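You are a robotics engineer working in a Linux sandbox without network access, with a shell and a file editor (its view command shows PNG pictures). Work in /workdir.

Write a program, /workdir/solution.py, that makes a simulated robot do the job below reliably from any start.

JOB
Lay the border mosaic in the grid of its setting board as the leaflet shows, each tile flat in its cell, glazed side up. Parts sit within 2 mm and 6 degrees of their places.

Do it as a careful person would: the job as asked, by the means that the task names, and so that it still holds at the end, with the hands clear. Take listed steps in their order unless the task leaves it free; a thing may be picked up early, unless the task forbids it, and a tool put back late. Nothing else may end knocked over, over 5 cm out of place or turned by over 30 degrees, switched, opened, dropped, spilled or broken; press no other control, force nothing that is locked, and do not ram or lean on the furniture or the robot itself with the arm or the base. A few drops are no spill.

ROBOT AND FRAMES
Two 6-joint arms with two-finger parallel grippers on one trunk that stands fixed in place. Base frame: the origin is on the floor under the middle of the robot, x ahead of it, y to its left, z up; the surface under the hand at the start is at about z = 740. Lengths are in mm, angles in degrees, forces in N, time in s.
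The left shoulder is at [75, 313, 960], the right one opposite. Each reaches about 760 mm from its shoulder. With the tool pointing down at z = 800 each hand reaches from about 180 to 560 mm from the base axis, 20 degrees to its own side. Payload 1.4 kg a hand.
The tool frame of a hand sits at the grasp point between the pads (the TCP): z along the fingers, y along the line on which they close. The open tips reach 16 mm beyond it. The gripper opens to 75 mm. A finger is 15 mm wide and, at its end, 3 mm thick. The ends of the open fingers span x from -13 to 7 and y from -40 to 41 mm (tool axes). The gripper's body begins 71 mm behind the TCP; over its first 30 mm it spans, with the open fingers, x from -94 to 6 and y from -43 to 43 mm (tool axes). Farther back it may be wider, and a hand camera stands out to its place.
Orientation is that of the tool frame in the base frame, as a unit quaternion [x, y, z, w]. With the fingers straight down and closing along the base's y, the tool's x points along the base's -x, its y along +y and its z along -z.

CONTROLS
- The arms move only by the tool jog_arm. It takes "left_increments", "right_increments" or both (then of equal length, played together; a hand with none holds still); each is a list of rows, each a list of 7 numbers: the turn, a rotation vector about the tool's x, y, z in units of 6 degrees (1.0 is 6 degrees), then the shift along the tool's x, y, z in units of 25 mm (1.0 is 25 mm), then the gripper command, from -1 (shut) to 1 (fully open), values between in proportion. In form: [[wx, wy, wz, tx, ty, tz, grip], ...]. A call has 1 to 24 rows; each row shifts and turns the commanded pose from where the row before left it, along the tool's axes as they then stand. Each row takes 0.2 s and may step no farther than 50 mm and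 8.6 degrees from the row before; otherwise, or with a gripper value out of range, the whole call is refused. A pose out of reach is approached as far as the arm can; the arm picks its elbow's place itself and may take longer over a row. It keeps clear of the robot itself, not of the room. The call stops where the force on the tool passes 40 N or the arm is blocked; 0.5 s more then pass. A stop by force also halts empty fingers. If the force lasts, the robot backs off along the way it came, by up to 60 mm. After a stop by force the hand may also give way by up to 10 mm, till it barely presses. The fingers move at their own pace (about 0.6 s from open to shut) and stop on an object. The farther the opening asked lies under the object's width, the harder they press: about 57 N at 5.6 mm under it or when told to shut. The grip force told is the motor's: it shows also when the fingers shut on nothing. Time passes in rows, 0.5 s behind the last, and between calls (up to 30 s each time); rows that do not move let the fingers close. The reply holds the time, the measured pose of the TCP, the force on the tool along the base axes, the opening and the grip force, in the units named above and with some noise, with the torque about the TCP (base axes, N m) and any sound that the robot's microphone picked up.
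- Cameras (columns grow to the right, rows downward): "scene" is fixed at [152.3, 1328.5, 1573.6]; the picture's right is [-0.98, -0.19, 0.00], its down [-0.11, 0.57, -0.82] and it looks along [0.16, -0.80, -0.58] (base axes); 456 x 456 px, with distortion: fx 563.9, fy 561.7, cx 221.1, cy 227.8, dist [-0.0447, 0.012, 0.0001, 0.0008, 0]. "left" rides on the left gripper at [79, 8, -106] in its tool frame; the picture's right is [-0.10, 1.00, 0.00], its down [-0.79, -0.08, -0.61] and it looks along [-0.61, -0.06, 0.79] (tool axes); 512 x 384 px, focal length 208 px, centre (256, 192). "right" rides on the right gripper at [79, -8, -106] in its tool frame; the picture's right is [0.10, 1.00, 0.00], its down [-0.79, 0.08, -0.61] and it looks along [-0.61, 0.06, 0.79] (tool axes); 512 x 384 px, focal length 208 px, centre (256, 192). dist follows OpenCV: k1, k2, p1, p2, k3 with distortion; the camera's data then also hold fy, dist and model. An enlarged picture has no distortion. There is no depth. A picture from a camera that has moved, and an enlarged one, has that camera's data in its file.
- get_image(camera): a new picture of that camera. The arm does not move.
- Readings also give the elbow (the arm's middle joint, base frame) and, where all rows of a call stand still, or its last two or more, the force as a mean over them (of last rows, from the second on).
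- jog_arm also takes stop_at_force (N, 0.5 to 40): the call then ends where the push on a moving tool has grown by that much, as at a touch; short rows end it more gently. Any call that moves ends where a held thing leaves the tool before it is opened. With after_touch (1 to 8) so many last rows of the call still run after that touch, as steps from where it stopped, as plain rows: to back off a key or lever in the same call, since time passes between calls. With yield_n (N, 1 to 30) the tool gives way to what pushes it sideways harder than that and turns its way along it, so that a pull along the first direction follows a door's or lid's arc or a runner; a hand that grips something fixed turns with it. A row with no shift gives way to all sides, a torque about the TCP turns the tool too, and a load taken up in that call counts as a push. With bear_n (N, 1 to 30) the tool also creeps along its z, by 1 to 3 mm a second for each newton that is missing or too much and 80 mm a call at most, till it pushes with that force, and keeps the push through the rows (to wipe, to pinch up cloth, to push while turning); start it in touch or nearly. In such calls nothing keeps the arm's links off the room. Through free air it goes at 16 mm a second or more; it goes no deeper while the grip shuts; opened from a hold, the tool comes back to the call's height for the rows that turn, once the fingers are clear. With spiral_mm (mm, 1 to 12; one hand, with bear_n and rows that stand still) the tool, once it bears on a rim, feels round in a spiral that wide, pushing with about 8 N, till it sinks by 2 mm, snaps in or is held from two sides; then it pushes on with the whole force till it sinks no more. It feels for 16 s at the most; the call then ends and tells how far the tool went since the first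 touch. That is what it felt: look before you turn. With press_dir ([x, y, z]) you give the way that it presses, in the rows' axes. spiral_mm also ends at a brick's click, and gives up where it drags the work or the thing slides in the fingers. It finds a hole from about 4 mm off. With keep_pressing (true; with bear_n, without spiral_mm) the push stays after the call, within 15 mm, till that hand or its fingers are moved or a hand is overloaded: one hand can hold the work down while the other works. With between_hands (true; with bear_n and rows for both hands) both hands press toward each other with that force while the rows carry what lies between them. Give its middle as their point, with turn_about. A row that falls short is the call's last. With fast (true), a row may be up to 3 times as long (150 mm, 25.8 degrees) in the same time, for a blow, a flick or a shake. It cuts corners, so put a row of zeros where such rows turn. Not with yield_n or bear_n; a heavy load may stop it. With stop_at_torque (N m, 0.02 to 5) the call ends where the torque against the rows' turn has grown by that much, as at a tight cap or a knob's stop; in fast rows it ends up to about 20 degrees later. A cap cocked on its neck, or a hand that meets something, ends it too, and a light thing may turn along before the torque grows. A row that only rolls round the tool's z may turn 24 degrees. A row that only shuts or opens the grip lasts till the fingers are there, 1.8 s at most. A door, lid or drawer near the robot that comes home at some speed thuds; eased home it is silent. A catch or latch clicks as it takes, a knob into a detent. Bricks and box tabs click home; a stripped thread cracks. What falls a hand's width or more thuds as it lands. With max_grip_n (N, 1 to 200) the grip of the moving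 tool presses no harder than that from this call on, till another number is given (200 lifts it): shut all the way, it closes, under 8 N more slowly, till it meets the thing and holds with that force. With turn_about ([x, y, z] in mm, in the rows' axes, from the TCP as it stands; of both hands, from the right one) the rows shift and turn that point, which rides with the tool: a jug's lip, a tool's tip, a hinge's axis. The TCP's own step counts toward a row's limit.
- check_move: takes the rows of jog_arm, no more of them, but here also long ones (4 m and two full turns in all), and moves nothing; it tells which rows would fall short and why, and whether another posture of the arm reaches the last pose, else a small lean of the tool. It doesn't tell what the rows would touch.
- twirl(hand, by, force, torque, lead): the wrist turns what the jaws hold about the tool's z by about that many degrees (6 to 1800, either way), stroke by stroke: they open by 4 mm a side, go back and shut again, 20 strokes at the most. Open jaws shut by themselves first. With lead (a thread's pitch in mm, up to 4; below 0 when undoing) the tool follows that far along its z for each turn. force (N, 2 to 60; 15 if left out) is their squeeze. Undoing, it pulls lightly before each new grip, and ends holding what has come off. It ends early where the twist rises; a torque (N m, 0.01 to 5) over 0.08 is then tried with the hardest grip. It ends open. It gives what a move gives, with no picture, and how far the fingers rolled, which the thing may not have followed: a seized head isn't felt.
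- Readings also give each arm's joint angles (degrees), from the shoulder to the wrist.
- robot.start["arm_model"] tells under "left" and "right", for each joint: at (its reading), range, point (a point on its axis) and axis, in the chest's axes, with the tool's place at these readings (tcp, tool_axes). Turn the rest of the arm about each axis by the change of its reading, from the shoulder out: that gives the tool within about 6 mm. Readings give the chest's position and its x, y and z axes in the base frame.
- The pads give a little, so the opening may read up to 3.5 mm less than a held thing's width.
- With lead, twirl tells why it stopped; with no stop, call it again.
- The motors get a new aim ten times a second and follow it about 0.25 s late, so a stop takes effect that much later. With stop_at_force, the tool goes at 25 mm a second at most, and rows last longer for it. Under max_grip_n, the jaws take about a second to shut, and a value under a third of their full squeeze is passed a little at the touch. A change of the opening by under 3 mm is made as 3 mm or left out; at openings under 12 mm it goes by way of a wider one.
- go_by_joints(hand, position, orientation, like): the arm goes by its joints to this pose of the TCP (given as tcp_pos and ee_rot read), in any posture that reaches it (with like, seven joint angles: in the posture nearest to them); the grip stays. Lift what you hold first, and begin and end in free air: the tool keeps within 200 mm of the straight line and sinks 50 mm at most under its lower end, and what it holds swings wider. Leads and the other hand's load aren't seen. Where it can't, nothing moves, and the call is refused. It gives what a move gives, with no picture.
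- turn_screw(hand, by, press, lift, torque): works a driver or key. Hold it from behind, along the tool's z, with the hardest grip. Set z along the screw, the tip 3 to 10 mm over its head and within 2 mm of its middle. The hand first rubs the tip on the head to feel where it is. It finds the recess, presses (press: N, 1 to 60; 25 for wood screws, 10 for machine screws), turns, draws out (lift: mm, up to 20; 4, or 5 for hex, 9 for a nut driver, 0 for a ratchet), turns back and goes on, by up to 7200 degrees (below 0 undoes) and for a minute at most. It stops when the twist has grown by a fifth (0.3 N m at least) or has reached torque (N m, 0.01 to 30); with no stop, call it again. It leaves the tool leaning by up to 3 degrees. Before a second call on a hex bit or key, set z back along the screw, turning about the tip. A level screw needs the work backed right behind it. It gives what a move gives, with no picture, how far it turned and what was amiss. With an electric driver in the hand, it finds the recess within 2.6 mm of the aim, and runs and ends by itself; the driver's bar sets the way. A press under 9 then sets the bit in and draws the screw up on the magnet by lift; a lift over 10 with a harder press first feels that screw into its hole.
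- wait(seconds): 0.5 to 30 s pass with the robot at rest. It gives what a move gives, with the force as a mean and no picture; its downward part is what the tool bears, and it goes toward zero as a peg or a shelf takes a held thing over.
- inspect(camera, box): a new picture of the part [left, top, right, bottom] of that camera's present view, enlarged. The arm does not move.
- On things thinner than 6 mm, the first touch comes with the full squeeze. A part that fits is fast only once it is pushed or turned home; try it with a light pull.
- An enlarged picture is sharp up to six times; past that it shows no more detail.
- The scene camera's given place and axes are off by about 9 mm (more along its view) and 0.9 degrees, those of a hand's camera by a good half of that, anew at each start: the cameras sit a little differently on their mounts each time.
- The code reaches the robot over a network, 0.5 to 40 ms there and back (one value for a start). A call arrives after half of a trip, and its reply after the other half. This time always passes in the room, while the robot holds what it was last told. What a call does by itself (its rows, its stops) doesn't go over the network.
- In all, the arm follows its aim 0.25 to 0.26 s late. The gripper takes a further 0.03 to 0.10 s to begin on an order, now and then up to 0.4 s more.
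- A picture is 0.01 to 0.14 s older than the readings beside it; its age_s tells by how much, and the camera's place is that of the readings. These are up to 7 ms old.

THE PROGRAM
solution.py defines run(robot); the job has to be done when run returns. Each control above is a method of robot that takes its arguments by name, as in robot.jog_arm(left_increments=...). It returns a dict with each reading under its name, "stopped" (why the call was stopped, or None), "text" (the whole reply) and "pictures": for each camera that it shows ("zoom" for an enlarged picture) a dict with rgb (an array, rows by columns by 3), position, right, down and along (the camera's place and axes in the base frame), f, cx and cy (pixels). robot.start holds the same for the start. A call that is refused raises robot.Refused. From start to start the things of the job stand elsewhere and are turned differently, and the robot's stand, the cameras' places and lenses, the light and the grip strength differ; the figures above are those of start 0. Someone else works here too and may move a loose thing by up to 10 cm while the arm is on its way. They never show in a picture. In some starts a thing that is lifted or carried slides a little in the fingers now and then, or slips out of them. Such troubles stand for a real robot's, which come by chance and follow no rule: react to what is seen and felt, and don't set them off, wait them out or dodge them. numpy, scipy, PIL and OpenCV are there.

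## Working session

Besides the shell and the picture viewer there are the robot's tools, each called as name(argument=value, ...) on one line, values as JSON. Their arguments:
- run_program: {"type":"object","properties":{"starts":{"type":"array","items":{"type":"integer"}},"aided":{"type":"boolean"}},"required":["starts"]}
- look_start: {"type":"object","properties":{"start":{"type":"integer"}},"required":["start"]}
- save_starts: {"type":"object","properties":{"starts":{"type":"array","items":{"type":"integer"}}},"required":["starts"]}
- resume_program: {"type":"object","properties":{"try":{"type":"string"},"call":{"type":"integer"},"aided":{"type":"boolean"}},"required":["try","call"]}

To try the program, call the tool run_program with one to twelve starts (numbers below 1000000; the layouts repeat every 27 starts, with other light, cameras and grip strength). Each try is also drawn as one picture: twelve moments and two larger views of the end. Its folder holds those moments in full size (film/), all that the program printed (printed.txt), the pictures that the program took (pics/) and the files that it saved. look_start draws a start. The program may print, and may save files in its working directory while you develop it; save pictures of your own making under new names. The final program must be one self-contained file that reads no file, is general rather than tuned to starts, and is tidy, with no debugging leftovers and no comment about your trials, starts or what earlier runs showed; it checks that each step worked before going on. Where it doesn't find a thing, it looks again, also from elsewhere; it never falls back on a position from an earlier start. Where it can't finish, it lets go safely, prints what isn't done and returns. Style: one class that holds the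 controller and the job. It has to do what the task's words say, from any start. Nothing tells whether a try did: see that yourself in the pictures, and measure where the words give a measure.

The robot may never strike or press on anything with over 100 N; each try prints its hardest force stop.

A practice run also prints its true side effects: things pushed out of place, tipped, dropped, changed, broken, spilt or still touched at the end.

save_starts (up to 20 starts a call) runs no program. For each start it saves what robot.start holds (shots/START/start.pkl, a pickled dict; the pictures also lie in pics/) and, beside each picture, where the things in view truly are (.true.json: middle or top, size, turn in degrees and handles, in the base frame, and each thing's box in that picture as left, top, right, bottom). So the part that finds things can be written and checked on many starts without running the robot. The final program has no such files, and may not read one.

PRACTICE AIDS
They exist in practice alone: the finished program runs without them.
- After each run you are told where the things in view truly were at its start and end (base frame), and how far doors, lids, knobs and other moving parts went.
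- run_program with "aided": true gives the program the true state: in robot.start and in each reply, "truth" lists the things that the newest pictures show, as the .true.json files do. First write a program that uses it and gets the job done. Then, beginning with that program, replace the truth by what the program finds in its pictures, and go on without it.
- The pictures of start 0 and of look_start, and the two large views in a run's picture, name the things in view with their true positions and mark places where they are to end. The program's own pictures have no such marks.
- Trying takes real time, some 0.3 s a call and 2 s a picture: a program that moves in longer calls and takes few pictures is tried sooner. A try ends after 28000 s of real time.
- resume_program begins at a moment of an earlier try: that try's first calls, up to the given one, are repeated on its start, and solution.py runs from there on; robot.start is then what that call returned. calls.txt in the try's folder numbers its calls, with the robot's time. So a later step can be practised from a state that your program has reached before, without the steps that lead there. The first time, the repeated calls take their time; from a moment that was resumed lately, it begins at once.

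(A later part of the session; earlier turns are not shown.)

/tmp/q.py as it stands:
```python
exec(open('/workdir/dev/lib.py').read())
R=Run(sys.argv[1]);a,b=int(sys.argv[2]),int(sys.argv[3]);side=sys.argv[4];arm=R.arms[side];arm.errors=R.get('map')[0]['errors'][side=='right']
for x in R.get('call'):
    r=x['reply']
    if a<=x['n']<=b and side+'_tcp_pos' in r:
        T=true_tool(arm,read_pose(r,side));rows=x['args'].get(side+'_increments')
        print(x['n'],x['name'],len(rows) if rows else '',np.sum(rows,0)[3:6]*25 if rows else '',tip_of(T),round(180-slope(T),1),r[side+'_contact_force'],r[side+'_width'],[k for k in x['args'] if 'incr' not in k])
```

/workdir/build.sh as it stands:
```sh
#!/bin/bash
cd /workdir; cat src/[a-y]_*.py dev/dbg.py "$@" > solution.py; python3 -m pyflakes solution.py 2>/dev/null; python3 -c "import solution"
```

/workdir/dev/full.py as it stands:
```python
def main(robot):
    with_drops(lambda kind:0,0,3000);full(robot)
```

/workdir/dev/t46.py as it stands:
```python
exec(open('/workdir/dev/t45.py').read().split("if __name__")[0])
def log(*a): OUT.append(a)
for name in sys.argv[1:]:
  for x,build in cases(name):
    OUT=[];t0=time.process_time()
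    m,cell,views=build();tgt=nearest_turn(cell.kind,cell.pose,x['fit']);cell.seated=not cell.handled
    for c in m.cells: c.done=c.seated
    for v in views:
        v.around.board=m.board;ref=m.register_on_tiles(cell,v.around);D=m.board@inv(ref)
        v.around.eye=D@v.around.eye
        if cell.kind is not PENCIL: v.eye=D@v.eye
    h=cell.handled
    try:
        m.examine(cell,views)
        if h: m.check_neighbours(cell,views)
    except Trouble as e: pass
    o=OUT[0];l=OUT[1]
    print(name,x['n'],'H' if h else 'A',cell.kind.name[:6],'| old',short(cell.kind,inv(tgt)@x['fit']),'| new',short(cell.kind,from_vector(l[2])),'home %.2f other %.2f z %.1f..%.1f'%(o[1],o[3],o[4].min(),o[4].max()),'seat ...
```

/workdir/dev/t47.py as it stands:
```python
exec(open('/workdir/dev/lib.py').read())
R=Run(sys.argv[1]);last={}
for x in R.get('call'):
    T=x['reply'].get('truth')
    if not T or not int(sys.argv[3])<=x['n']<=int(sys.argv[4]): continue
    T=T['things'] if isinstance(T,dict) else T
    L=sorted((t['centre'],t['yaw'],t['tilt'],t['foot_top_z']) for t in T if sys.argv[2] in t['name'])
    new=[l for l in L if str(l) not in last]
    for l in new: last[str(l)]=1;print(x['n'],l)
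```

```bash
cd /workdir; pkill -f t46.py; ./build.sh dev/full.py; python -c "import ast;ast.parse(open('solution.py').read())"; python -m pyflakes solution.py 2>/dev/null | head; rm -rf /tmp/src_v7; cp -r src /tmp/src_v7
```

```text
(no output)
```

run_program(starts=[39,5], aided=true)

```text
start 39: the program ran to its end; ended at 2024 s after 1775 calls; force stops 0; side effects: none; picture: runs/026_start39/film.png
truly, at the start (base frame, mm): wide bar tile middle [350.0, 182.0, 745.0], turned 6.0 degrees; lozenge tile middle [686.0, -117.0, 745.0], turned -9.0 degrees; narrow bar tile middle [551.0, 556.0, 745.0], turned 169.0 degrees; narrow bar tile middle [421.0, -192.0, 745.0], turned -165.0 degrees; corner tile middle [358.0, -182.0, 745.0], turned 48.0 degrees; corner tile middle [462.0, -328.0, 745.0], turned 64.0 degrees; corner tile middle [470.0, 361.0, 745.0], turned -130.0 degrees; corner tile middle [694.0, 380.0, 745.0], turned 6.0 degrees; pencil tile middle [569.0, -99.0, 747.0], turned -93.0 degrees; pencil tile middle [576.0, 85.0, 747.0], turned -73.0 degrees; wide bar tile middle [530.0, 460.0, 745.0], turned -2.0 degrees; lozenge tile middle [729.0, 463.0, 745.0], turned 101.0 degrees; narrow bar tile middle [509.0, -100.0, 745.0], turned -56.0 degrees; narrow bar tile middle [487.0, -221.0, 745.0], turned -138.0 degrees; corner tile middle [368.0, 562.0, 745.0], turned 24.0 degrees; corner tile middle [348.0, 397.0, 745.0], turned -148.0 degrees
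truly, at the end (base frame, mm): wide bar tile middle [457.0, 277.0, 767.0], turned -90.0 degrees; lozenge tile middle [458.0, 226.0, 767.0], turned 90.0 degrees; narrow bar tile middle [458.0, 18.0, 767.0], turned 90.0 degrees; narrow bar tile middle [458.0, 179.0, 767.0], turned 90.0 degrees; corner tile middle [475.0, 104.0, 767.0], turned -90.0 degrees; corner tile middle [441.0, 66.0, 767.0], turned 90.0 degrees; corner tile middle [441.0, 246.0, 767.0], turned 90.0 degrees; corner tile middle [441.0, 104.0, 767.0], turned 90.0 degrees; pencil tile middle [417.0, 79.0, 769.0], turned -90.0 degrees; pencil tile middle [499.0, 221.0, 769.0], turned 90.0 degrees; wide bar tile middle [458.0, 137.0, 767.0], turned 90.0 degrees; lozenge tile middle [458.0, 84.0, 767.0], turned -90.0 degrees; narrow bar tile middle [458.0, 38.0, 767.0], turned -90.0 degrees; narrow bar tile middle [458.0, 159.0, 767.0], turned 90.0 degrees; corner tile middle [475.0, 245.0, 767.0], turned -90.0 degrees; corner tile middle [441.0, 207.0, 767.0], turned 90.0 degrees
The mosaic is laid: every tile was seen to be down in its cell.
{'TILE': 37, 'FERRY': 10, 'DRAG': 5, 'RELEASE': 20, 'SEAT': 6, 'TROUBLE': 2, 'slipped': 0, 'SEARCH': 3, 'DOUBT': 3}
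calls 1775 sim 2023.6 real 2882 cpu 243

start 5: the program ran to its end; ended at 2012 s after 2564 calls; force stops 0; side effects: none; picture: runs/026_start5/film.png
truly, at the start (base frame, mm): wide bar tile middle [546.0, -20.0, 745.0], turned 152.0 degrees; lozenge tile middle [375.0, -67.0, 745.0], turned -106.0 degrees; narrow bar tile middle [383.0, 722.0, 745.0], turned -2.0 degrees; narrow bar tile middle [630.0, -151.0, 745.0], turned -66.0 degrees; corner tile middle [360.0, -247.0, 745.0], turned -51.0 degrees; corner tile middle [550.0, -189.0, 745.0], turned -177.0 degrees; corner tile middle [443.0, 496.0, 745.0], turned -107.0 degrees; corner tile middle [320.0, 545.0, 745.0], turned 55.0 degrees; pencil tile middle [484.0, -69.0, 747.0], turned 103.0 degrees; pencil tile middle [469.0, 56.0, 747.0], turned -178.0 degrees; wide bar tile middle [477.0, 386.0, 745.0], turned -66.0 degrees; lozenge tile middle [504.0, 674.0, 745.0], turned 146.0 degrees; narrow bar tile middle [550.0, 258.0, 745.0], turned 31.0 degrees; narrow bar tile middle [240.0, -25.0, 745.0], turned 78.0 degrees; corner tile middle [293.0, 644.0, 745.0], turned 133.0 degrees; corner tile middle [503.0, 492.0, 745.0], turned -170.0 degrees
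truly, at the end (base frame, mm): wide bar tile middle [358.0, 236.0, 767.0], turned -90.0 degrees; lozenge tile middle [358.0, 326.0, 767.0], turned -90.0 degrees; narrow bar tile middle [358.0, 278.0, 767.0], turned -90.0 degrees; narrow bar tile middle [358.0, 138.0, 767.0], turned -90.0 degrees; corner tile middle [375.0, 204.0, 767.0], turned -90.0 degrees; corner tile middle [341.0, 166.0, 767.0], turned 90.0 degrees; corner tile middle [341.0, 345.0, 767.0], turned 90.0 degrees; corner tile middle [375.0, 166.0, 767.0], turned -90.0 degrees; pencil tile middle [399.0, 179.0, 769.0], turned 90.0 degrees; pencil tile middle [317.0, 320.0, 769.0], turned 90.0 degrees; wide bar tile middle [357.0, 378.0, 767.0], turned 90.0 degrees; lozenge tile middle [358.0, 185.0, 767.0], turned -91.0 degrees; narrow bar tile middle [358.0, 119.0, 767.0], turned 90.0 degrees; narrow bar tile middle [358.0, 259.0, 767.0], turned -90.0 degrees; corner tile middle [341.0, 307.0, 767.0], turned 90.0 degrees; corner tile middle [375.0, 346.0, 767.0], turned -90.0 degrees
The mosaic is laid: every tile was seen to be down in its cell.
{'TILE': 29, 'FERRY': 6, 'DRAG': 1, 'RELEASE': 20, 'SEAT': 8, 'TROUBLE': 4, 'slipped': 0, 'SEARCH': 5, 'DOUBT': 7}
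calls 2564 sim 2012.4 real 3072 cpu 281
```

View /workdir/runs/026_start39/film.png

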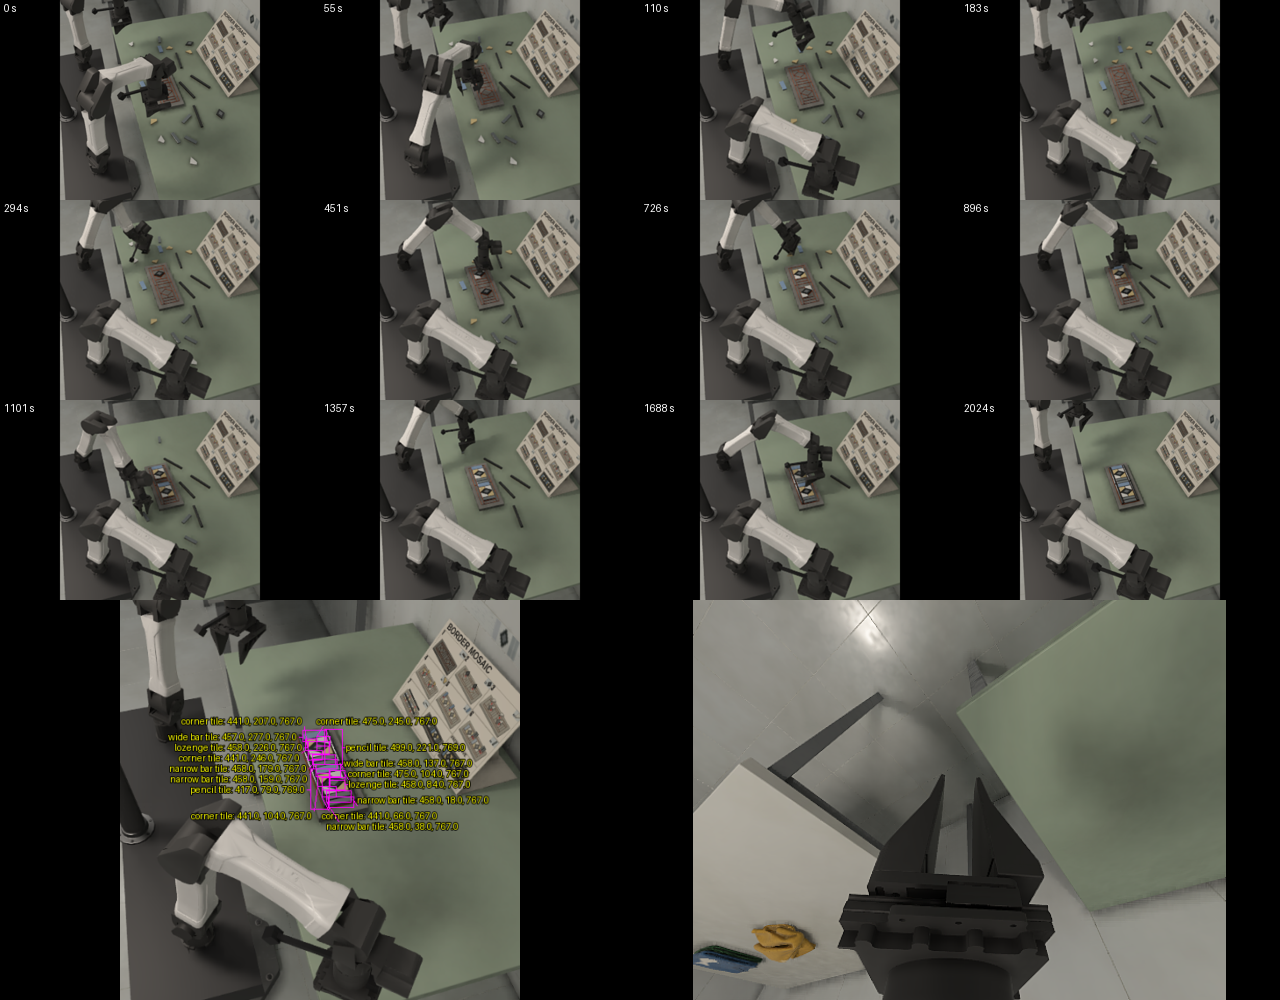

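```bash
cd /workdir; for r in 026_start39 026_start5; do echo == $r; grep -v "line up\|ribs \|rub to\|load\|check_move\|touch\|hypo\|match\|locate\|-- adv\|gripped\|home\|RELEASE\|AGAIN" runs/$r/log.txt | cut -c1-140; done
```

```text
== 026_start39
  67   78.7 calibrated [ 0.15  0.78  0.19 -3.32  0.94 -0.99 -4.13  0.99  1.01 -0.26  0.33  0.36 -0.12 -0.99] [-0.1   0.76 -0.   -3.34  0.79 
  94  115.3 survey [2, 4, 4, 2, 4, 4]
  98  123.9 TILE lozenge [ 704.06 -113.96  739.08  169.77] None
  98  123.9    sag 10
  98  123.9 DRAG right 35.00 [-106.07 -106.07    0.  ]
 118  154.0 TILE lozenge [ 589.23 -221.39  739.08  169.77] None
 118  154.0 FERRY right -10 3.50 36.02 [344.87  -4.18 740.44   0.     0.   169.77]
 138  189.4 TILE lozenge [345.09  -2.35 739.08 169.77] (3.5, 0, 36)
 168  216.3 LAID lozenge [ 0.02 -0.04 -0.82  0.1  -0.11  0.46] [-0.78 -0.77 -0.86 -0.87] 0.61
 172  225.5 TILE lozenge [743.66 471.35 739.08 101.86] None
 172  225.5    sag 10
 172  225.5 DRAG left 50.00 [-106.07  106.07    0.  ]
 196  271.8 TILE lozenge [629.43 577.19 739.08 101.86] None
 196  271.8 FERRY left 40 3.50 36.02 [444.16 468.2  740.44   0.     0.   101.86]
 214  299.0 TILE lozenge [445.21 469.01 739.08 101.86] (3.5, 0, 36)
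 244  328.1 LAID lozenge [-0.14 -0.12 -0.75  0.2   0.53 -0.06] [-0.95 -0.64 -0.54 -0.85] 0.54
 247  333.9 TILE white corner [364.72 400.78 739.08  30.1 ] (3.5, 0, 30)
 313  384.9 LAID white corner [ 0.04  0.35 -0.77 -0.1   0.06 -0.35] [-0.8  -0.73 -0.76 -0.82] 0.60
 317  391.3 TILE white corner [ 373.17  566.22  739.08 -155.29] (3.5, 0, 30)
 409  459.1 LAID white corner [-0.34 -0.11 -0.54  0.01  0.25  0.31] [-0.54 -0.44 -0.59 -0.59] 0.61
 413  467.4 TILE white corner [ 366.19 -181.32  739.08 -131.21] None
 413  467.4 FERRY right 0 3.50 30.50 [ 315.56  -34.85  740.44   -0.     -0.   -131.21]
 432  495.8 TILE white corner [ 313.55  -33.27  739.08 -131.21] (3.5, 0, 30)
 476  532.8 LAID white corner [-0.45 -0.42 -0.57  0.13  0.34  0.09] [-0.53 -0.47 -0.67 -0.6 ] 0.61
 480  541.3 TILE white corner [ 472.03 -328.21  739.08 -119.17] None
 481  541.3 FERRY right 0 3.50 30.50 [ 315.56  -34.85  740.44   -0.     -0.   -119.17]
 506  574.3 TILE white corner [ 315.41  -35.08  739.08 -119.17] (3.5, 0, 30)
 542  604.1 LAID white corner [-0.23 -0.3  -0.78 -0.01  0.1   0.19] [-0.79 -0.74 -0.8  -0.81] 0.62
 545  610.7 TILE yellow corner [358.88 -66.75 739.08  72.25] (3.5, 10, 30)
 593  652.8 LAID yellow corner [ 2.35 -0.83  1.71 -0.04 -6.91  0.21] [ 1.79  3.2   3.17 -0.87] 0.59
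 594  656.3    SEAT [-0.67 -1.52  0.  ] [-2.37  0.84  0.  ]
 609  675.1 LAID yellow corner [-0.79  0.3  -0.86 -0.06  0.48  0.16] [-0.84 -0.94 -0.97 -0.69] 0.57
 612  680.8 TILE yellow corner [ 481.9   360.45  739.08 -131.21] (3.5, 10, 30)
 643  708.7 LAID yellow corner [-0.04 -0.36 -0.87  0.13 -0.48  0.1 ] [-0.9  -0.8  -0.74 -1.02] 0.60
 647  715.1 TILE yellow corner [605.29 461.12 739.08  42.15] None
 647  715.1 FERRY left 30 3.50 30.50 [465.52 408.67 740.44   0.     0.    42.15]
 665  736.7 TILE yellow corner [465.59 409.26 739.08  42.15] (6.5, 0, 30)
 713  776.4 LAID yellow corner [ 0.14  0.42 -0.67  0.93  1.84 -0.03] [-0.98 -1.35 -0.86  0.22] 0.55
 716  783.1 TILE yellow corner [714.23 389.15 739.08   6.02] None
 716  783.1    sag 10
 716  783.1 DRAG left 35.00 [-150.    0.    0.]
 736  814.6 TILE yellow corner [548.71 392.02 739.08   6.02] None
 736  814.6    sag 10
 736  814.6 DRAG left 0.00 [-64.95  37.5    0.  ]
 752  840.3 TILE yellow corner [481.35 433.   739.08   6.02] (6.5, 0, 30)
 788  870.9 LAID yellow corner [-0.63  0.01 -0.76  0.16  0.41  0.14] [-0.81 -0.9  -0.81 -0.57] 0.59
 791  875.9 TILE wide bar [363.51 187.3  739.08   4.39] (3.5, 0, 64)
 820  900.5 LAID wide bar [ 0.27  0.81 -0.47  0.15 -6.4   0.05] [-1.89  0.78  0.94 -1.73] 0.52
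 821  903.3    SEAT [-0.54 -0.9   0.  ] [-0.28 -0.81  0.  ]
 835  920.2 LAID wide bar [ 0.01 -0.36 -0.85 -0.35 -0.05  0.12] [-0.67 -0.65 -1.03 -1.05] 0.55
 838  926.5 TILE wide bar [544.33 465.99 739.08   0.  ] (3.5, 10, 64)
 934  996.6 TROUBLE Trouble the wide bar sits askew in the fingers
 943 1011.1 TILE wide bar [544.57 468.14 739.08 175.56] (3.5, 10, 64)
 978 1042.3 LAID wide bar [ 1.96 -0.05  2.57  0.08 -3.64  0.35] [1.77 3.29 3.38 1.85] 0.51
 979 1045.5    SEAT [-0.37 -7.41  0.  ] [-2.04  0.06  0.  ]
 993 1062.6 LAID wide bar [-0.89  0.2  -1.17 -0.09  3.33  0.02] [-0.42 -1.82 -1.92 -0.52] 0.55
 997 1072.3 TILE narrow bar [ 435.57 -188.97  739.08   13.64] None
 998 1072.3 FERRY left 40 3.50 16.00 [325.33 -24.63 740.44   0.     0.    13.64]
1022 1105.3 TILE narrow bar [326.06 -27.58 739.08  13.64] (3.5, 0, 64)
1053 1135.0 LAID narrow bar [ 1.38 -0.06  1.83 -0.08 -7.36  0.53] [0.87 2.92 2.79 0.74] 0.50
1054 1138.1    SEAT [ -0.85 -13.21   0.  ] [-1.59  0.07  0.  ]
1069 1157.2 LAID narrow bar [-0.37 -0.21 -0.96 -0.35 -0.05  0.14] [-0.77 -0.76 -1.15 -1.17] 0.53
1073 1166.2 TILE narrow bar [ 501.41 -218.37  739.08   40.93] None
1075 1166.2 FERRY right 0 3.50 16.00 [325.33 -24.63 740.44   0.     0.    40.93]
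1098 1199.2 TILE narrow bar [325.3  -23.19 739.08  40.93] (3.5, 0, 64)
1128 1228.6 LAID narrow bar [-2.88  0.23  1.3  -0.16 13.49 -0.49] [ 3.28 -0.45 -0.69  3.05] 0.49
1129 1231.7    SEAT [ 1.36 -6.49  0.  ] [ 3.03 -0.22  0.  ]
1142 1247.9 LAID narrow bar [-0.42  0.76 -1.37  0.06  4.53  0.03] [-0.77 -2.04 -1.96 -0.7 ] 0.51
1147 1259.2 TILE narrow bar [524.96 -96.82 739.08 122.78] None
1147 1259.2 FERRY right 0 3.50 64.00 [344.87  -4.18 740.44   0.     0.   122.78]
1166 1288.8 TILE narrow bar [345.39  -1.76 739.08 122.78] (3.5, 0, 64)
1211 1326.5 LAID narrow bar [-1.15 -0.31 -1.08  0.02  5.1   0.04] [-0.38 -1.8  -1.78 -0.35] 0.54
1214 1333.4 TILE narrow bar [563.69 561.93 739.08 168.26] None
1214 1333.4 FERRY left 30 3.50 64.00 [433.71 487.97 740.44   0.     0.   168.26]
1233 1356.2 TILE narrow bar [431.4  488.97 739.08 168.26] (3.5, 10, 64)
1298 1408.7 LAID narrow bar [  1.14  -0.24   1.1    0.14 -12.7    1.94] [-0.62  2.9   2.81 -0.71] 0.44
1299 1413.5    SEAT [ -1.84 -19.12   0.  ] [ 2.29 -0.33  0.  ]
1312 1428.5 LAID narrow bar [ 0.36 -0.52 -0.18 -0.95 -1.04  0.7 ] [ 0.21  0.5  -0.57 -0.86] 0.52
1315 1436.2 TILE pencil [579.1  316.05 739.08 125.61] (6.5, 10, 12)
1352 1470.2 LAID pencil [ 3.14  0.2  -1.15  0.68 -0.17 -0.06] [-1.42 -1.03 -0.88 -1.28] 0.59
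1352 1470.2 DOUBT narrow bar [-9.84  0.4 ]
1363 1496.0 TILE pencil [589.44  92.45 739.08 108.29] (6.5, 20, 12)
1367 1501.8 TROUBLE Trouble the pencil isn't where it was
1370 1506.5 SEARCH pencil [589.44  92.45 739.08] pencil [589.44  90.95 739.08 108.29] 0.95
1373 1513.6 SEARCH pencil [664.44 167.45 739.08] pencil [590.94  95.45 739.08 108.29] 0.84
1376 1519.2 SEARCH pencil [514.44  17.45 739.08] pencil [587.47  89.96 739.08 106.12] 0.91
1379 1526.1 FOUND pencil [591.98  90.11 737.6 ] 107.49 2.20 1.37
1379 1526.1    truth ('pencil tile', [576.0, 85.0, 747.0], -73.0, 0, [740.0, 754.0])
1379 1526.1 TILE pencil [590.93  90.3  739.08 107.49] (6.5, 20, 12)
1416 1572.8 LAID pencil [-0.52  0.11 -0.15 -0.27  0.5   0.25] [ 0.48 -0.73 -0.79  0.43] 0.60
1420 1592.0 TILE pencil [585.02 -96.59 739.08  86.63] None
1420 1592.0 FERRY right 40 3.50 12.00 [344.87  -4.18 740.44   0.     0.    86.63]
1448 1632.1 TILE pencil [344.87  -4.18 740.44  86.63] (6.5, 0, 12)
1507 1677.4 LAID pencil [ 0.09 -0.17 -0.96 -0.2   0.2   0.01] [-0.7  -1.17 -1.22 -0.74] 0.60
1507 1677.4 DOUBT wide bar [13.1   0.16]
1507 1677.4 DOUBT narrow bar [112.9    0.25]
1527 1712.4 TILE pencil [685.68 129.77 739.08 121.28] None
1527 1712.4    sag 10
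1527 1712.4 DRAG left 35.00 [-75.  129.9   0. ]
1547 1744.8 TILE pencil [594.   266.01 739.08 121.28] (6.5, 20, 12)
1604 1793.1 LAID pencil [ 0.18 -0.12 -0.64  1.    0.14  0.11] [-0.58 -0.92 -0.71 -0.37] 0.63
== 026_start5
  57   63.0 calibrated [ 1.89  0.69  0.8   4.6  -0.7  -1.48 -2.21  2.22 -1.36 -0.33  0.39 -0.62 -0.51 -1.02] [ 1.26  0.06  0.86  1.54  0.39 
  88  105.5 survey [2, 4, 4, 2, 4, 4]
  92  112.5 TILE lozenge [366.12 -63.18 743.52  77.61] (3.5, 0, 36)
 167  171.4 LAID lozenge [-0.49  0.09 -0.56  0.24  0.59 -0.46] [-0.79 -0.44 -0.34 -0.69] 0.60
 171  179.1 TILE lozenge [473.58 689.04 743.52 145.52] None
 292  179.1 FERRY left 30 6.50 36.02 [366.03 585.87 739.46   0.     0.   145.52]
 313  214.8 TILE lozenge [371.58 585.57 743.52 145.52] (3.5, 0, 36)
 365  259.4 LAID lozenge [ 0.05 -0.04 -0.36 -0.12  0.65 -0.62] [-0.61 -0.43 -0.11 -0.29] 0.58
 369  268.3 TILE white corner [264.14 645.28 743.52 -46.92] (3.5, 0, 30)
 400  296.1 LAID white corner [-0.29 -0.32 -0.89 -0.05 -0.15 -0.17] [-0.9  -0.94 -0.85 -0.87] 0.63
 403  301.2 TILE white corner [483.85 501.6  743.52  12.04] (3.5, 0, 30)
 472  354.1 LAID white corner [-0.25 -0.43 -0.5  -0.02  0.44 -0.07] [-0.51 -0.33 -0.59 -0.6 ] 0.67
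 476  361.1 TILE white corner [ 347.01 -235.51  743.52  132.46] None
 674  361.1 FERRY left 30 6.50 30.50 [290.66 -44.7  739.46   0.     0.    42.46]
 702  414.3 TILE white corner [294.16 -43.51 743.52  42.15] (3.5, 0, 30)
 738  444.7 LAID white corner [ 2.03  0.51  2.12  0.9  -4.92 -0.42] [2.44 0.08 2.96 3.45] 0.54
 739  447.7    SEAT [-0.02  2.55  0.  ] [2.06 0.51 0.  ]
 753  465.3 LAID white corner [-0.55  0.05 -0.56  0.05  0.52 -0.28] [-0.55 -0.37 -0.68 -0.65] 0.63
 757  473.9 TILE white corner [ 546.47 -180.91  743.52    0.  ] None
 827  473.9 FERRY right 10 6.50 30.50 [350.36  -4.26 739.46   0.     0.     0.  ]
 849  510.8 TILE white corner [351.5   -3.41 743.52   0.  ] (3.5, 0, 30)
 940  579.0 LAID white corner [-0.66 -0.34 -0.68 -0.02  0.23 -0.14] [-0.69 -0.59 -0.73 -0.74] 0.63
 947  587.8 TILE yellow corner [213.52 484.2  743.52 -22.83] (3.5, 10, 30)
 987  621.0 LAID yellow corner [ 2.3   0.35  1.96 -0.1  -7.13  1.1 ] [ 2.07  3.53  3.44 -0.73] 0.59
 988  624.3    SEAT [ 1.21 -5.07  0.  ] [-2.44 -0.39  0.  ]
1003  643.5 LAID yellow corner [-0.91  0.56 -0.7   0.02  0.13  0.09] [-0.71 -0.74 -0.73 -0.65] 0.63
1006  649.2 TILE yellow corner [ 418.2   499.85  743.52 -107.12] (3.5, 10, 30)
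1045  683.5 LAID yellow corner [ 2.36 -0.99  1.8   0.41 -7.44 -1.02] [ 1.72  3.24  3.49 -0.85] 0.60
1046  686.5    SEAT [-1.06  2.01  0.  ] [ 2.43 -0.96  0.  ]
1060  704.7 LAID yellow corner [-0.89  0.31 -0.9  -0.12  0.5  -0.01] [-0.86 -0.97 -1.03 -0.74] 0.63
1063  710.1 TILE yellow corner [292.49 554.95 743.52  54.19] (6.5, 0, 30)
1127  759.8 LAID yellow corner [-0.21  0.24 -0.51 -0.26  0.57 -0.05] [-0.43 -0.55 -0.68 -0.35] 0.65
1132  766.4 TILE yellow corner [240.57  74.51 743.52   0.  ] (6.5, -10, 30)
1190  813.7 LAID yellow corner [-0.24  0.1  -0.66 -0.    0.61 -0.04] [-0.66 -0.79 -0.79 -0.44] 0.61
1193  819.9 TILE wide bar [453.7  396.31 743.52 114.12] (3.5, 0, 64)
1243  860.2 LAID wide bar [ 2.2   2.1   3.32 -0.17 -0.12 -0.15] [3.39 3.44 3.25 3.2 ] 0.53
1244  863.0    SEAT [-0.21  1.56  0.  ] [-2.2 -2.1  0. ]
1260  885.1 LAID wide bar [-0.52 -0.36 -0.81 -0.4  -0.09  0.04] [-0.6  -0.57 -1.01 -1.05] 0.56
1264  893.7 TILE wide bar [539.37 -11.59 743.52 149.23] None
1392  893.7 FERRY left 30 6.50 64.00 [380.14  25.96 739.46   0.     0.    89.23]
1409  925.2 TILE wide bar [383.95  26.74 743.52  87.78] (3.5, 0, 64)
1490  987.3 LAID wide bar [-0.06  0.44 -0.65 -0.28  0.06 -0.15] [-0.48 -0.51 -0.81 -0.79] 0.56
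1493  993.8 TILE narrow bar [531.89 272.27 743.52  31.83] (3.5, 0, 16)
1554 1040.1 LAID narrow bar [ 0.24  0.03 -0.31  0.75  3.64  0.15] [-0.22 -1.24 -0.39  0.62] 0.53
1555 1042.4    SEAT [ -0.85 -15.79   0.  ] [0.31 0.03 0.  ]
1568 1057.2 LAID narrow bar [ 0.64  0.01 -0.82  0.31 -0.31  0.03] [-1.03 -0.95 -0.6  -0.68] 0.55
1572 1065.6 TILE narrow bar [350.21 732.1  743.52   0.  ] (3.5, 10, 64)
1621 1107.1 LAID narrow bar [-3.72 -0.23  1.37 -0.06 17.71 -0.03] [ 3.83 -1.03 -1.1   3.77] 0.52
1622 1110.0    SEAT [ 1.86 -0.22  0.  ] [3.86 0.23 0.  ]
1636 1128.8 LAID narrow bar [ 0.6  -0.29 -0.87 -0.33  0.04  0.12] [-0.68 -0.69 -1.06 -1.05] 0.57
1640 1136.1 TILE narrow bar [228.37 -22.36 743.52  81.86] (6.5, -10, 16)
1655 1150.3 SEARCH narrow bar [227.45 -21.99 743.52] narrow bar [227.45 -27.99 743.52  77.31] 0.98
1659 1154.0 FOUND narrow bar [226.96 -28.47 743.17] 77.50 7.03 1.42
1659 1154.0    truth ('narrow bar tile', [238.0, -30.0, 745.0], 76.0, 0, [740.0, 751.0])
1659 1154.0 TILE narrow bar [226.72 -27.93 744.69  77.37] (6.5, -10, 16)
1675 1172.2 SEARCH narrow bar [225.79 -26.81 743.52] narrow bar [225.79 -34.31 743.52  77.31] 0.98
1679 1176.2 FOUND narrow bar [223.7  -33.36 745.65] 76.83 4.33 1.64
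1679 1176.2    truth ('narrow bar tile', [236.0, -37.0, 745.0], 75.0, 0, [740.0, 751.0])
1682 1176.2    sag 10
1682 1176.2 DRAG right 0.00 [40.  0.  0.]
1700 1211.2 SEARCH narrow bar [263.78 -35.68 743.52] narrow bar [266.78 -34.18 743.52  77.31] 0.98
1704 1214.2 FOUND narrow bar [264.33 -35.26 743.13] 76.69 7.42 1.43
1704 1214.2    truth ('narrow bar tile', [276.0, -37.0, 745.0], 75.0, 0, [740.0, 751.0])
1705 1214.2 TILE narrow bar [264.11 -34.73 744.59  76.58] (3.5, 0, 64)
1750 1255.5 LAID narrow bar [ 0.05  0.5  -0.87 -0.35 -0.04  0.17] [-0.68 -0.67 -1.06 -1.07] 0.58
1754 1264.6 TILE narrow bar [ 618.33 -137.87  743.52  118.24] None
1838 1264.6 FERRY right 30 6.50 16.00 [350.36  -4.26 739.46   0.     0.   118.24]
1855 1289.3 SEARCH narrow bar [ 607.83 -144.56  743.52] narrow bar [ 616.83 -126.56  743.52  113.69] 0.99
1859 1295.9 FOUND narrow bar [ 616.87 -127.1   743.67] 115.38 2.25 1.36
1859 1295.9    truth ('narrow bar tile', [627.0, -141.0, 745.0], -67.0, 0, [740.0, 751.0])
1859 1295.9 TILE narrow bar [ 616.98 -127.14  743.52  115.38] None
1942 1295.9 FERRY right 30 6.50 16.00 [350.36  -4.26 739.46   0.     0.   115.38]
1964 1338.6 TILE narrow bar [355.43  -0.9  743.52 113.69] (3.5, 0, 64)
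2022 1382.9 LAID narrow bar [-2.43  0.04  3.28 -0.19 13.7   0.15] [5.27 1.48 1.29 5.08] 0.48
2023 1385.9    SEAT [1.72 2.96 0.  ] [-2.52  0.04  0.  ]
2039 1406.8 LAID narrow bar [ 0.27  0.31 -0.89  0.28  0.29 -0.03] [-1.01 -1.09 -0.77 -0.69] 0.56
2039 1406.8 DOUBT narrow bar [131.1   -0.01]
2056 1423.0 TILE pencil [455.82  65.19 743.52   2.17] (6.5, 0, 12)
2097 1458.8 LAID pencil [ 0.01 -0.22 -0.79  0.13 -0.45 -0.22] [-1.35 -0.27 -0.24 -1.32] 0.63
2097 1458.8 DOUBT narrow bar [-28.1   -0.23]
2112 1488.5 TILE pencil [566.43 431.53 743.52  93.13] (6.5, 0, 12)
2129 1507.3 SEARCH pencil [565.1  430.5  743.52] pencil [563.6  429.   743.52  93.13] 0.93
2132 1511.3 FOUND pencil [566.89 428.9  742.06] 93.58 2.58 1.38
2132 1511.3    truth ('corner tile', [375.0, 346.0, 767.0], -90.0, 0, [762.0, 773.0])
2133 1511.3 TILE pencil [565.66 428.66 743.52  93.58] (6.5, 0, 12)
2216 1589.0 LAID pencil [-0.48 -0.01 -0.57  0.59 -0.02  0.01] [-0.66 -0.61 -0.49 -0.53] 0.64
2216 1589.0 DOUBT wide bar [13.46  0.35]
2232 1613.9 TILE pencil [210.38 285.08 743.52 112.62] (6.5, -10, 12)
2308 1674.6 LAID pencil [-2.08  0.72  1.44  0.91  1.92 -0.27] [ 3.66 -0.97 -0.78  3.85] 0.67
2308 1674.6 DOUBT narrow bar [-9.46  0.4 ]
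2308 1674.6 DOUBT narrow bar [112.28  -0.25]
2308 1674.6 DOUBT narrow bar [131.18  -0.13]
2309 1686.2    SEAT [-4.6  -0.18  0.  ] [ 2.08 -0.75  0.  ]
2324 1704.2 LAID pencil [ 1.04 -0.07 -1.26  0.72 -0.03  0.01] [-1.38 -1.3  -1.15 -1.23] 0.69
2353 1748.6 TILE pencil [475.53 -61.62 743.52 103.96] (6.5, 20, 12)
2387 1778.2 LAID pencil [ 0.13 -0.   -0.05  0.16  0.03  0.13] [-0.03 -0.1  -0.07  0.01] 0.60
2387 1778.2 DOUBT narrow bar [131.3    0.04]
```

```bash
cd /workdir; awk '($1>=1640 && $1<=1680)||($1>=1838 && $1<=1856)||($1>=2112&&$1<=2150)' runs/026_start5/log.txt | grep -v "hypo\|check_move" | cut -c1-170; python /tmp/q.py 026_start5 1643 1653 left | cut -c1-150;  python dev/t47.py 026_start5 narrow 1640 1680 | grep -v 767;  python /tmp/q.py 026_start5 1842 1853 right | cut -c1-150; python dev/t47.py 026_start5 narrow 1838 1856 | grep -v 767; python /tmp/q.py 026_start5 2116 2127 left | cut -c1-150
```

```text
1640 1136.1 TILE narrow bar [228.37 -22.36 743.52  81.86] (6.5, -10, 16)
1644 1139.6    match [0. 0.] 0.97 0.98
1645 1139.6    locate [ 0.24  0.96  4.43 -0.16 -0.03 -2.37] 0.38
1649 1144.0    gripped 0.00 of 16.00 [-0.   -0.46 -1.22 -0.2   0.06  0.06]
1651 1146.0 TROUBLE Trouble the narrow bar wasn't gripped by its sides
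1651 1146.0 -- advance narrow bar
1655 1150.3 SEARCH narrow bar [227.45 -21.99 743.52] narrow bar [227.45 -27.99 743.52  77.31] 0.98
1659 1154.0 FOUND narrow bar [226.96 -28.47 743.17] 77.50 7.03 1.42
1659 1154.0    truth ('narrow bar tile', [238.0, -30.0, 745.0], 76.0, 0, [740.0, 751.0])
1659 1154.0 -- advance narrow bar
1659 1154.0 TILE narrow bar [226.72 -27.93 744.69  77.37] (6.5, -10, 16)
1662 1159.3    locate [ 0.23  1.19  5.47 -1.09  0.67  0.18] 0.55
1669 1165.9    gripped 0.00 of 16.00 [ 0.7   0.43  1.06 -0.1  -0.07 -0.18]
1671 1168.0 TROUBLE Trouble the narrow bar wasn't gripped by its sides
1671 1168.0 -- advance narrow bar
1675 1172.2 SEARCH narrow bar [225.79 -26.81 743.52] narrow bar [225.79 -34.31 743.52  77.31] 0.98
1679 1176.2 FOUND narrow bar [223.7  -33.36 745.65] 76.83 4.33 1.64
1679 1176.2    truth ('narrow bar tile', [236.0, -37.0, 745.0], 75.0, 0, [740.0, 751.0])
1679 1176.2 -- advance narrow bar
1838 1264.6 FERRY right 30 6.50 16.00 [350.36  -4.26 739.46   0.     0.   118.24]
1842 1276.6    match [-3.  -1.5] 0.86 0.99
1843 1276.6    locate [-1.03  9.07  5.33 -0.07  0.07 -2.3 ] 0.37
1850 1283.6    gripped 0.00 of 16.00 [-2.99 -0.31 -2.74  0.13 -0.16  0.06]
1852 1285.7 TROUBLE Trouble the narrow bar wasn't gripped by its sides
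1852 1285.7 -- advance narrow bar
1855 1289.3 SEARCH narrow bar [ 607.83 -144.56  743.52] narrow bar [ 616.83 -126.56  743.52  113.69] 0.99
2112 1488.5 TILE pencil [566.43 431.53 743.52  93.13] (6.5, 0, 12)
2116 1492.5    match [-1.5 -1.5] 0.70 0.57
2117 1492.5    locate [ 0.46 -0.2   2.06 -0.47  0.04  0.45] 0.66
2123 1498.5    gripped 5.90 of 12.00 [ 0.55  1.17 -4.55 -0.4  -0.11  0.12]
2125 1500.6 TROUBLE Trouble the pencil wasn't gripped by its sides
2125 1500.6 -- advance pencil
2129 1507.3 SEARCH pencil [565.1  430.5  743.52] pencil [563.6  429.   743.52  93.13] 0.93
2132 1511.3 FOUND pencil [566.89 428.9  742.06] 93.58 2.58 1.38
2132 1511.3    truth ('corner tile', [375.0, 346.0, 767.0], -90.0, 0, [762.0, 773.0])
2132 1511.3 -- advance pencil
2133 1511.3 TILE pencil [565.66 428.66 743.52  93.58] (6.5, 0, 12)
2138 1524.9    locate [ 3.31 -3.77  0.74  0.02  0.15  0.14] 0.67
2141 1528.2    gripped 11.20 of 12.00 [ 0.01  1.11  0.35  0.09 -0.11  0.26]
2145 1536.1    load [-1.17  0.07 -2.44] [-1.27  0.43  0.06] 0.64 
2146 1536.1    ribs 109 0.55 9 [-0.14 -0.24 -0.03 -0.17  0.05  0.08]
2149 1539.3       line up 2 [ 0.25 -0.67 15.26  0.12  0.01 -0.09] 0.77 0.76
1643 wait   [226.11 -23.64 764.61] 9.6 [-0.6, 0.7, 0.2] 33.8 ['seconds']
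1646 jog_arm 1 [ 1.74  1.65 -4.05] [224.74 -21.72 768.48] 10.0 [3.2, -4.3, -2.5] 33.8 []
1647 jog_arm 2 [-1.61  0.85 12.92] [226.   -22.59 756.51] 10.0 [1.5, -1.4, 0.3] 33.8 []
1648 jog_arm 1 [0.78 0.64 0.84] [225.08 -21.46 755.64] 10.0 [0.4, -1.5, -0.1] 33.8 []
1649 jog_arm 1 [0. 0. 0.] [225.15 -21.97 756.7 ] 10.1 [-1.7, 0.2, 1.5] 0.0 ['max_grip_n']
1650 jog_arm 1 [0. 0. 0.] [225.39 -21.71 756.64] 10.2 [-0.7, 1.5, 1.2] 32.0 []
1651 jog_arm 3 [  2.14  -0.91 -19.95] [225.28 -21.59 774.68] 10.2 [-1.4, 0.5, -1.9] 32.0 []
1653 jog_arm 13 [ -36.03  -55.98 -121.21] [234.16 -30.51 881.91] 0.1 [0.8, -2.3, 0.6] 74.8 []
1640 ([240.0, -25.0, 745.0], 78.0, 0, [740.0, 751.0])
1640 ([630.0, -151.0, 745.0], -66.0, 0, [740.0, 751.0])
1649 ([239.0, -28.0, 745.0], 77.0, 0, [740.0, 751.0])
1650 ([238.0, -30.0, 745.0], 76.0, 0, [740.0, 751.0])
1669 ([236.0, -37.0, 745.0], 75.0, 0, [740.0, 751.0])
1844 jog_arm 2 [  6.33  -6.88 -11.48] [ 609.01 -145.88  769.95] 30.0 [7.4, 2.2, -2.4] 33.0 []
1845 jog_arm 2 [ 5.63  2.15 10.69] [ 611.8  -144.95  757.97] 29.7 [-3.0, -0.9, 1.1] 33.0 []
1846 jog_arm 1 [ 1.36  1.51 -0.79] [ 609.32 -145.27  755.15] 29.9 [3.1, 0.9, -0.9] 33.0 []
1847 jog_arm 1 [-1.25  0.84 -1.64] [ 610.25 -143.94  758.26] 30.3 [-0.4, -0.5, -1.4] 33.0 []
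1848 jog_arm 1 [ 0.82  0.38 -0.17] [ 609.91 -143.56  757.56] 30.2 [3.1, 0.3, 0.2] 33.0 []
1849 jog_arm 1 [ 0.49  0.01 -0.57] [ 610.   -143.75  758.56] 30.2 [1.7, -0.1, -0.9] 33.0 []
1850 jog_arm 1 [0. 0. 0.] [ 610.28 -143.76  761.75] 30.2 [-3.1, -1.0, 0.5] 0.0 ['max_grip_n']
1851 jog_arm 1 [0. 0. 0.] [ 611.28 -143.52  761.05] 30.5 [4.7, 0.6, 0.4] 32.0 []
1852 jog_arm 3 [-10.73  -0.61 -16.92] [ 609.49 -144.49  778.41] 30.0 [-0.3, 0.1, -1.1] 32.0 []
1853 jog_arm 10 [ -30.16   22.98 -120.16] [ 572.48 -151.67  880.66] 20.3 [-5.8, -2.9, -2.4] 75.0 []
1838 ([630.0, -151.0, 745.0], -66.0, 0, [740.0, 751.0])
1850 ([630.0, -150.0, 745.0], -66.0, 0, [740.0, 751.0])
1851 ([627.0, -141.0, 745.0], -67.0, 0, [740.0, 751.0])
2118 jog_arm 1 [-0.75 -0.33  0.14] [563.34 432.24 766.22] 0.5 [-0.3, 0.0, -0.9] 28.1 []
2119 jog_arm 2 [-0.69  0.41 14.07] [568.07 432.86 754.38] 0.3 [2.9, 0.4, 0.0] 28.1 []
2120 jog_arm 1 [-0.43 -2.39  1.58] [564.64 432.4  750.6 ] 0.2 [9.0, 1.0, -1.6] 28.1 []
2121 jog_arm 1 [-0.26  0.35 -1.1 ] [564.63 431.86 750.03] 0.3 [-0.2, 0.4, -0.9] 28.1 []
2122 jog_arm 1 [ 0.2   0.41 -1.53] [564.42 431.65 752.23] 0.3 [6.8, 0.9, 0.1] 28.1 []
2123 jog_arm 1 [0. 0. 0.] [566.26 432.59 756.64] 0.4 [-5.5, -0.9, 4.1] 5.9 ['max_grip_n']
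2124 jog_arm 1 [0. 0. 0.] [566.56 432.69 756.44] 0.4 [-1.1, 0.0, 2.3] 28.2 []
2125 jog_arm 3 [  0.36   1.82 -19.93] [565.83 431.89 773.05] 0.1 [-9.0, -0.8, 0.1] 28.2 []
2126 jog_arm 20 [-74.33 -76.29 -92.34] [530.38 421.17 880.02] 20.3 [4.6, 0.6, 1.1] 75.0 []
2127 wait   [530.04 421.14 879.35] 20.1 [-0.5, 0.6, 1.2] 75.0 ['seconds']
```

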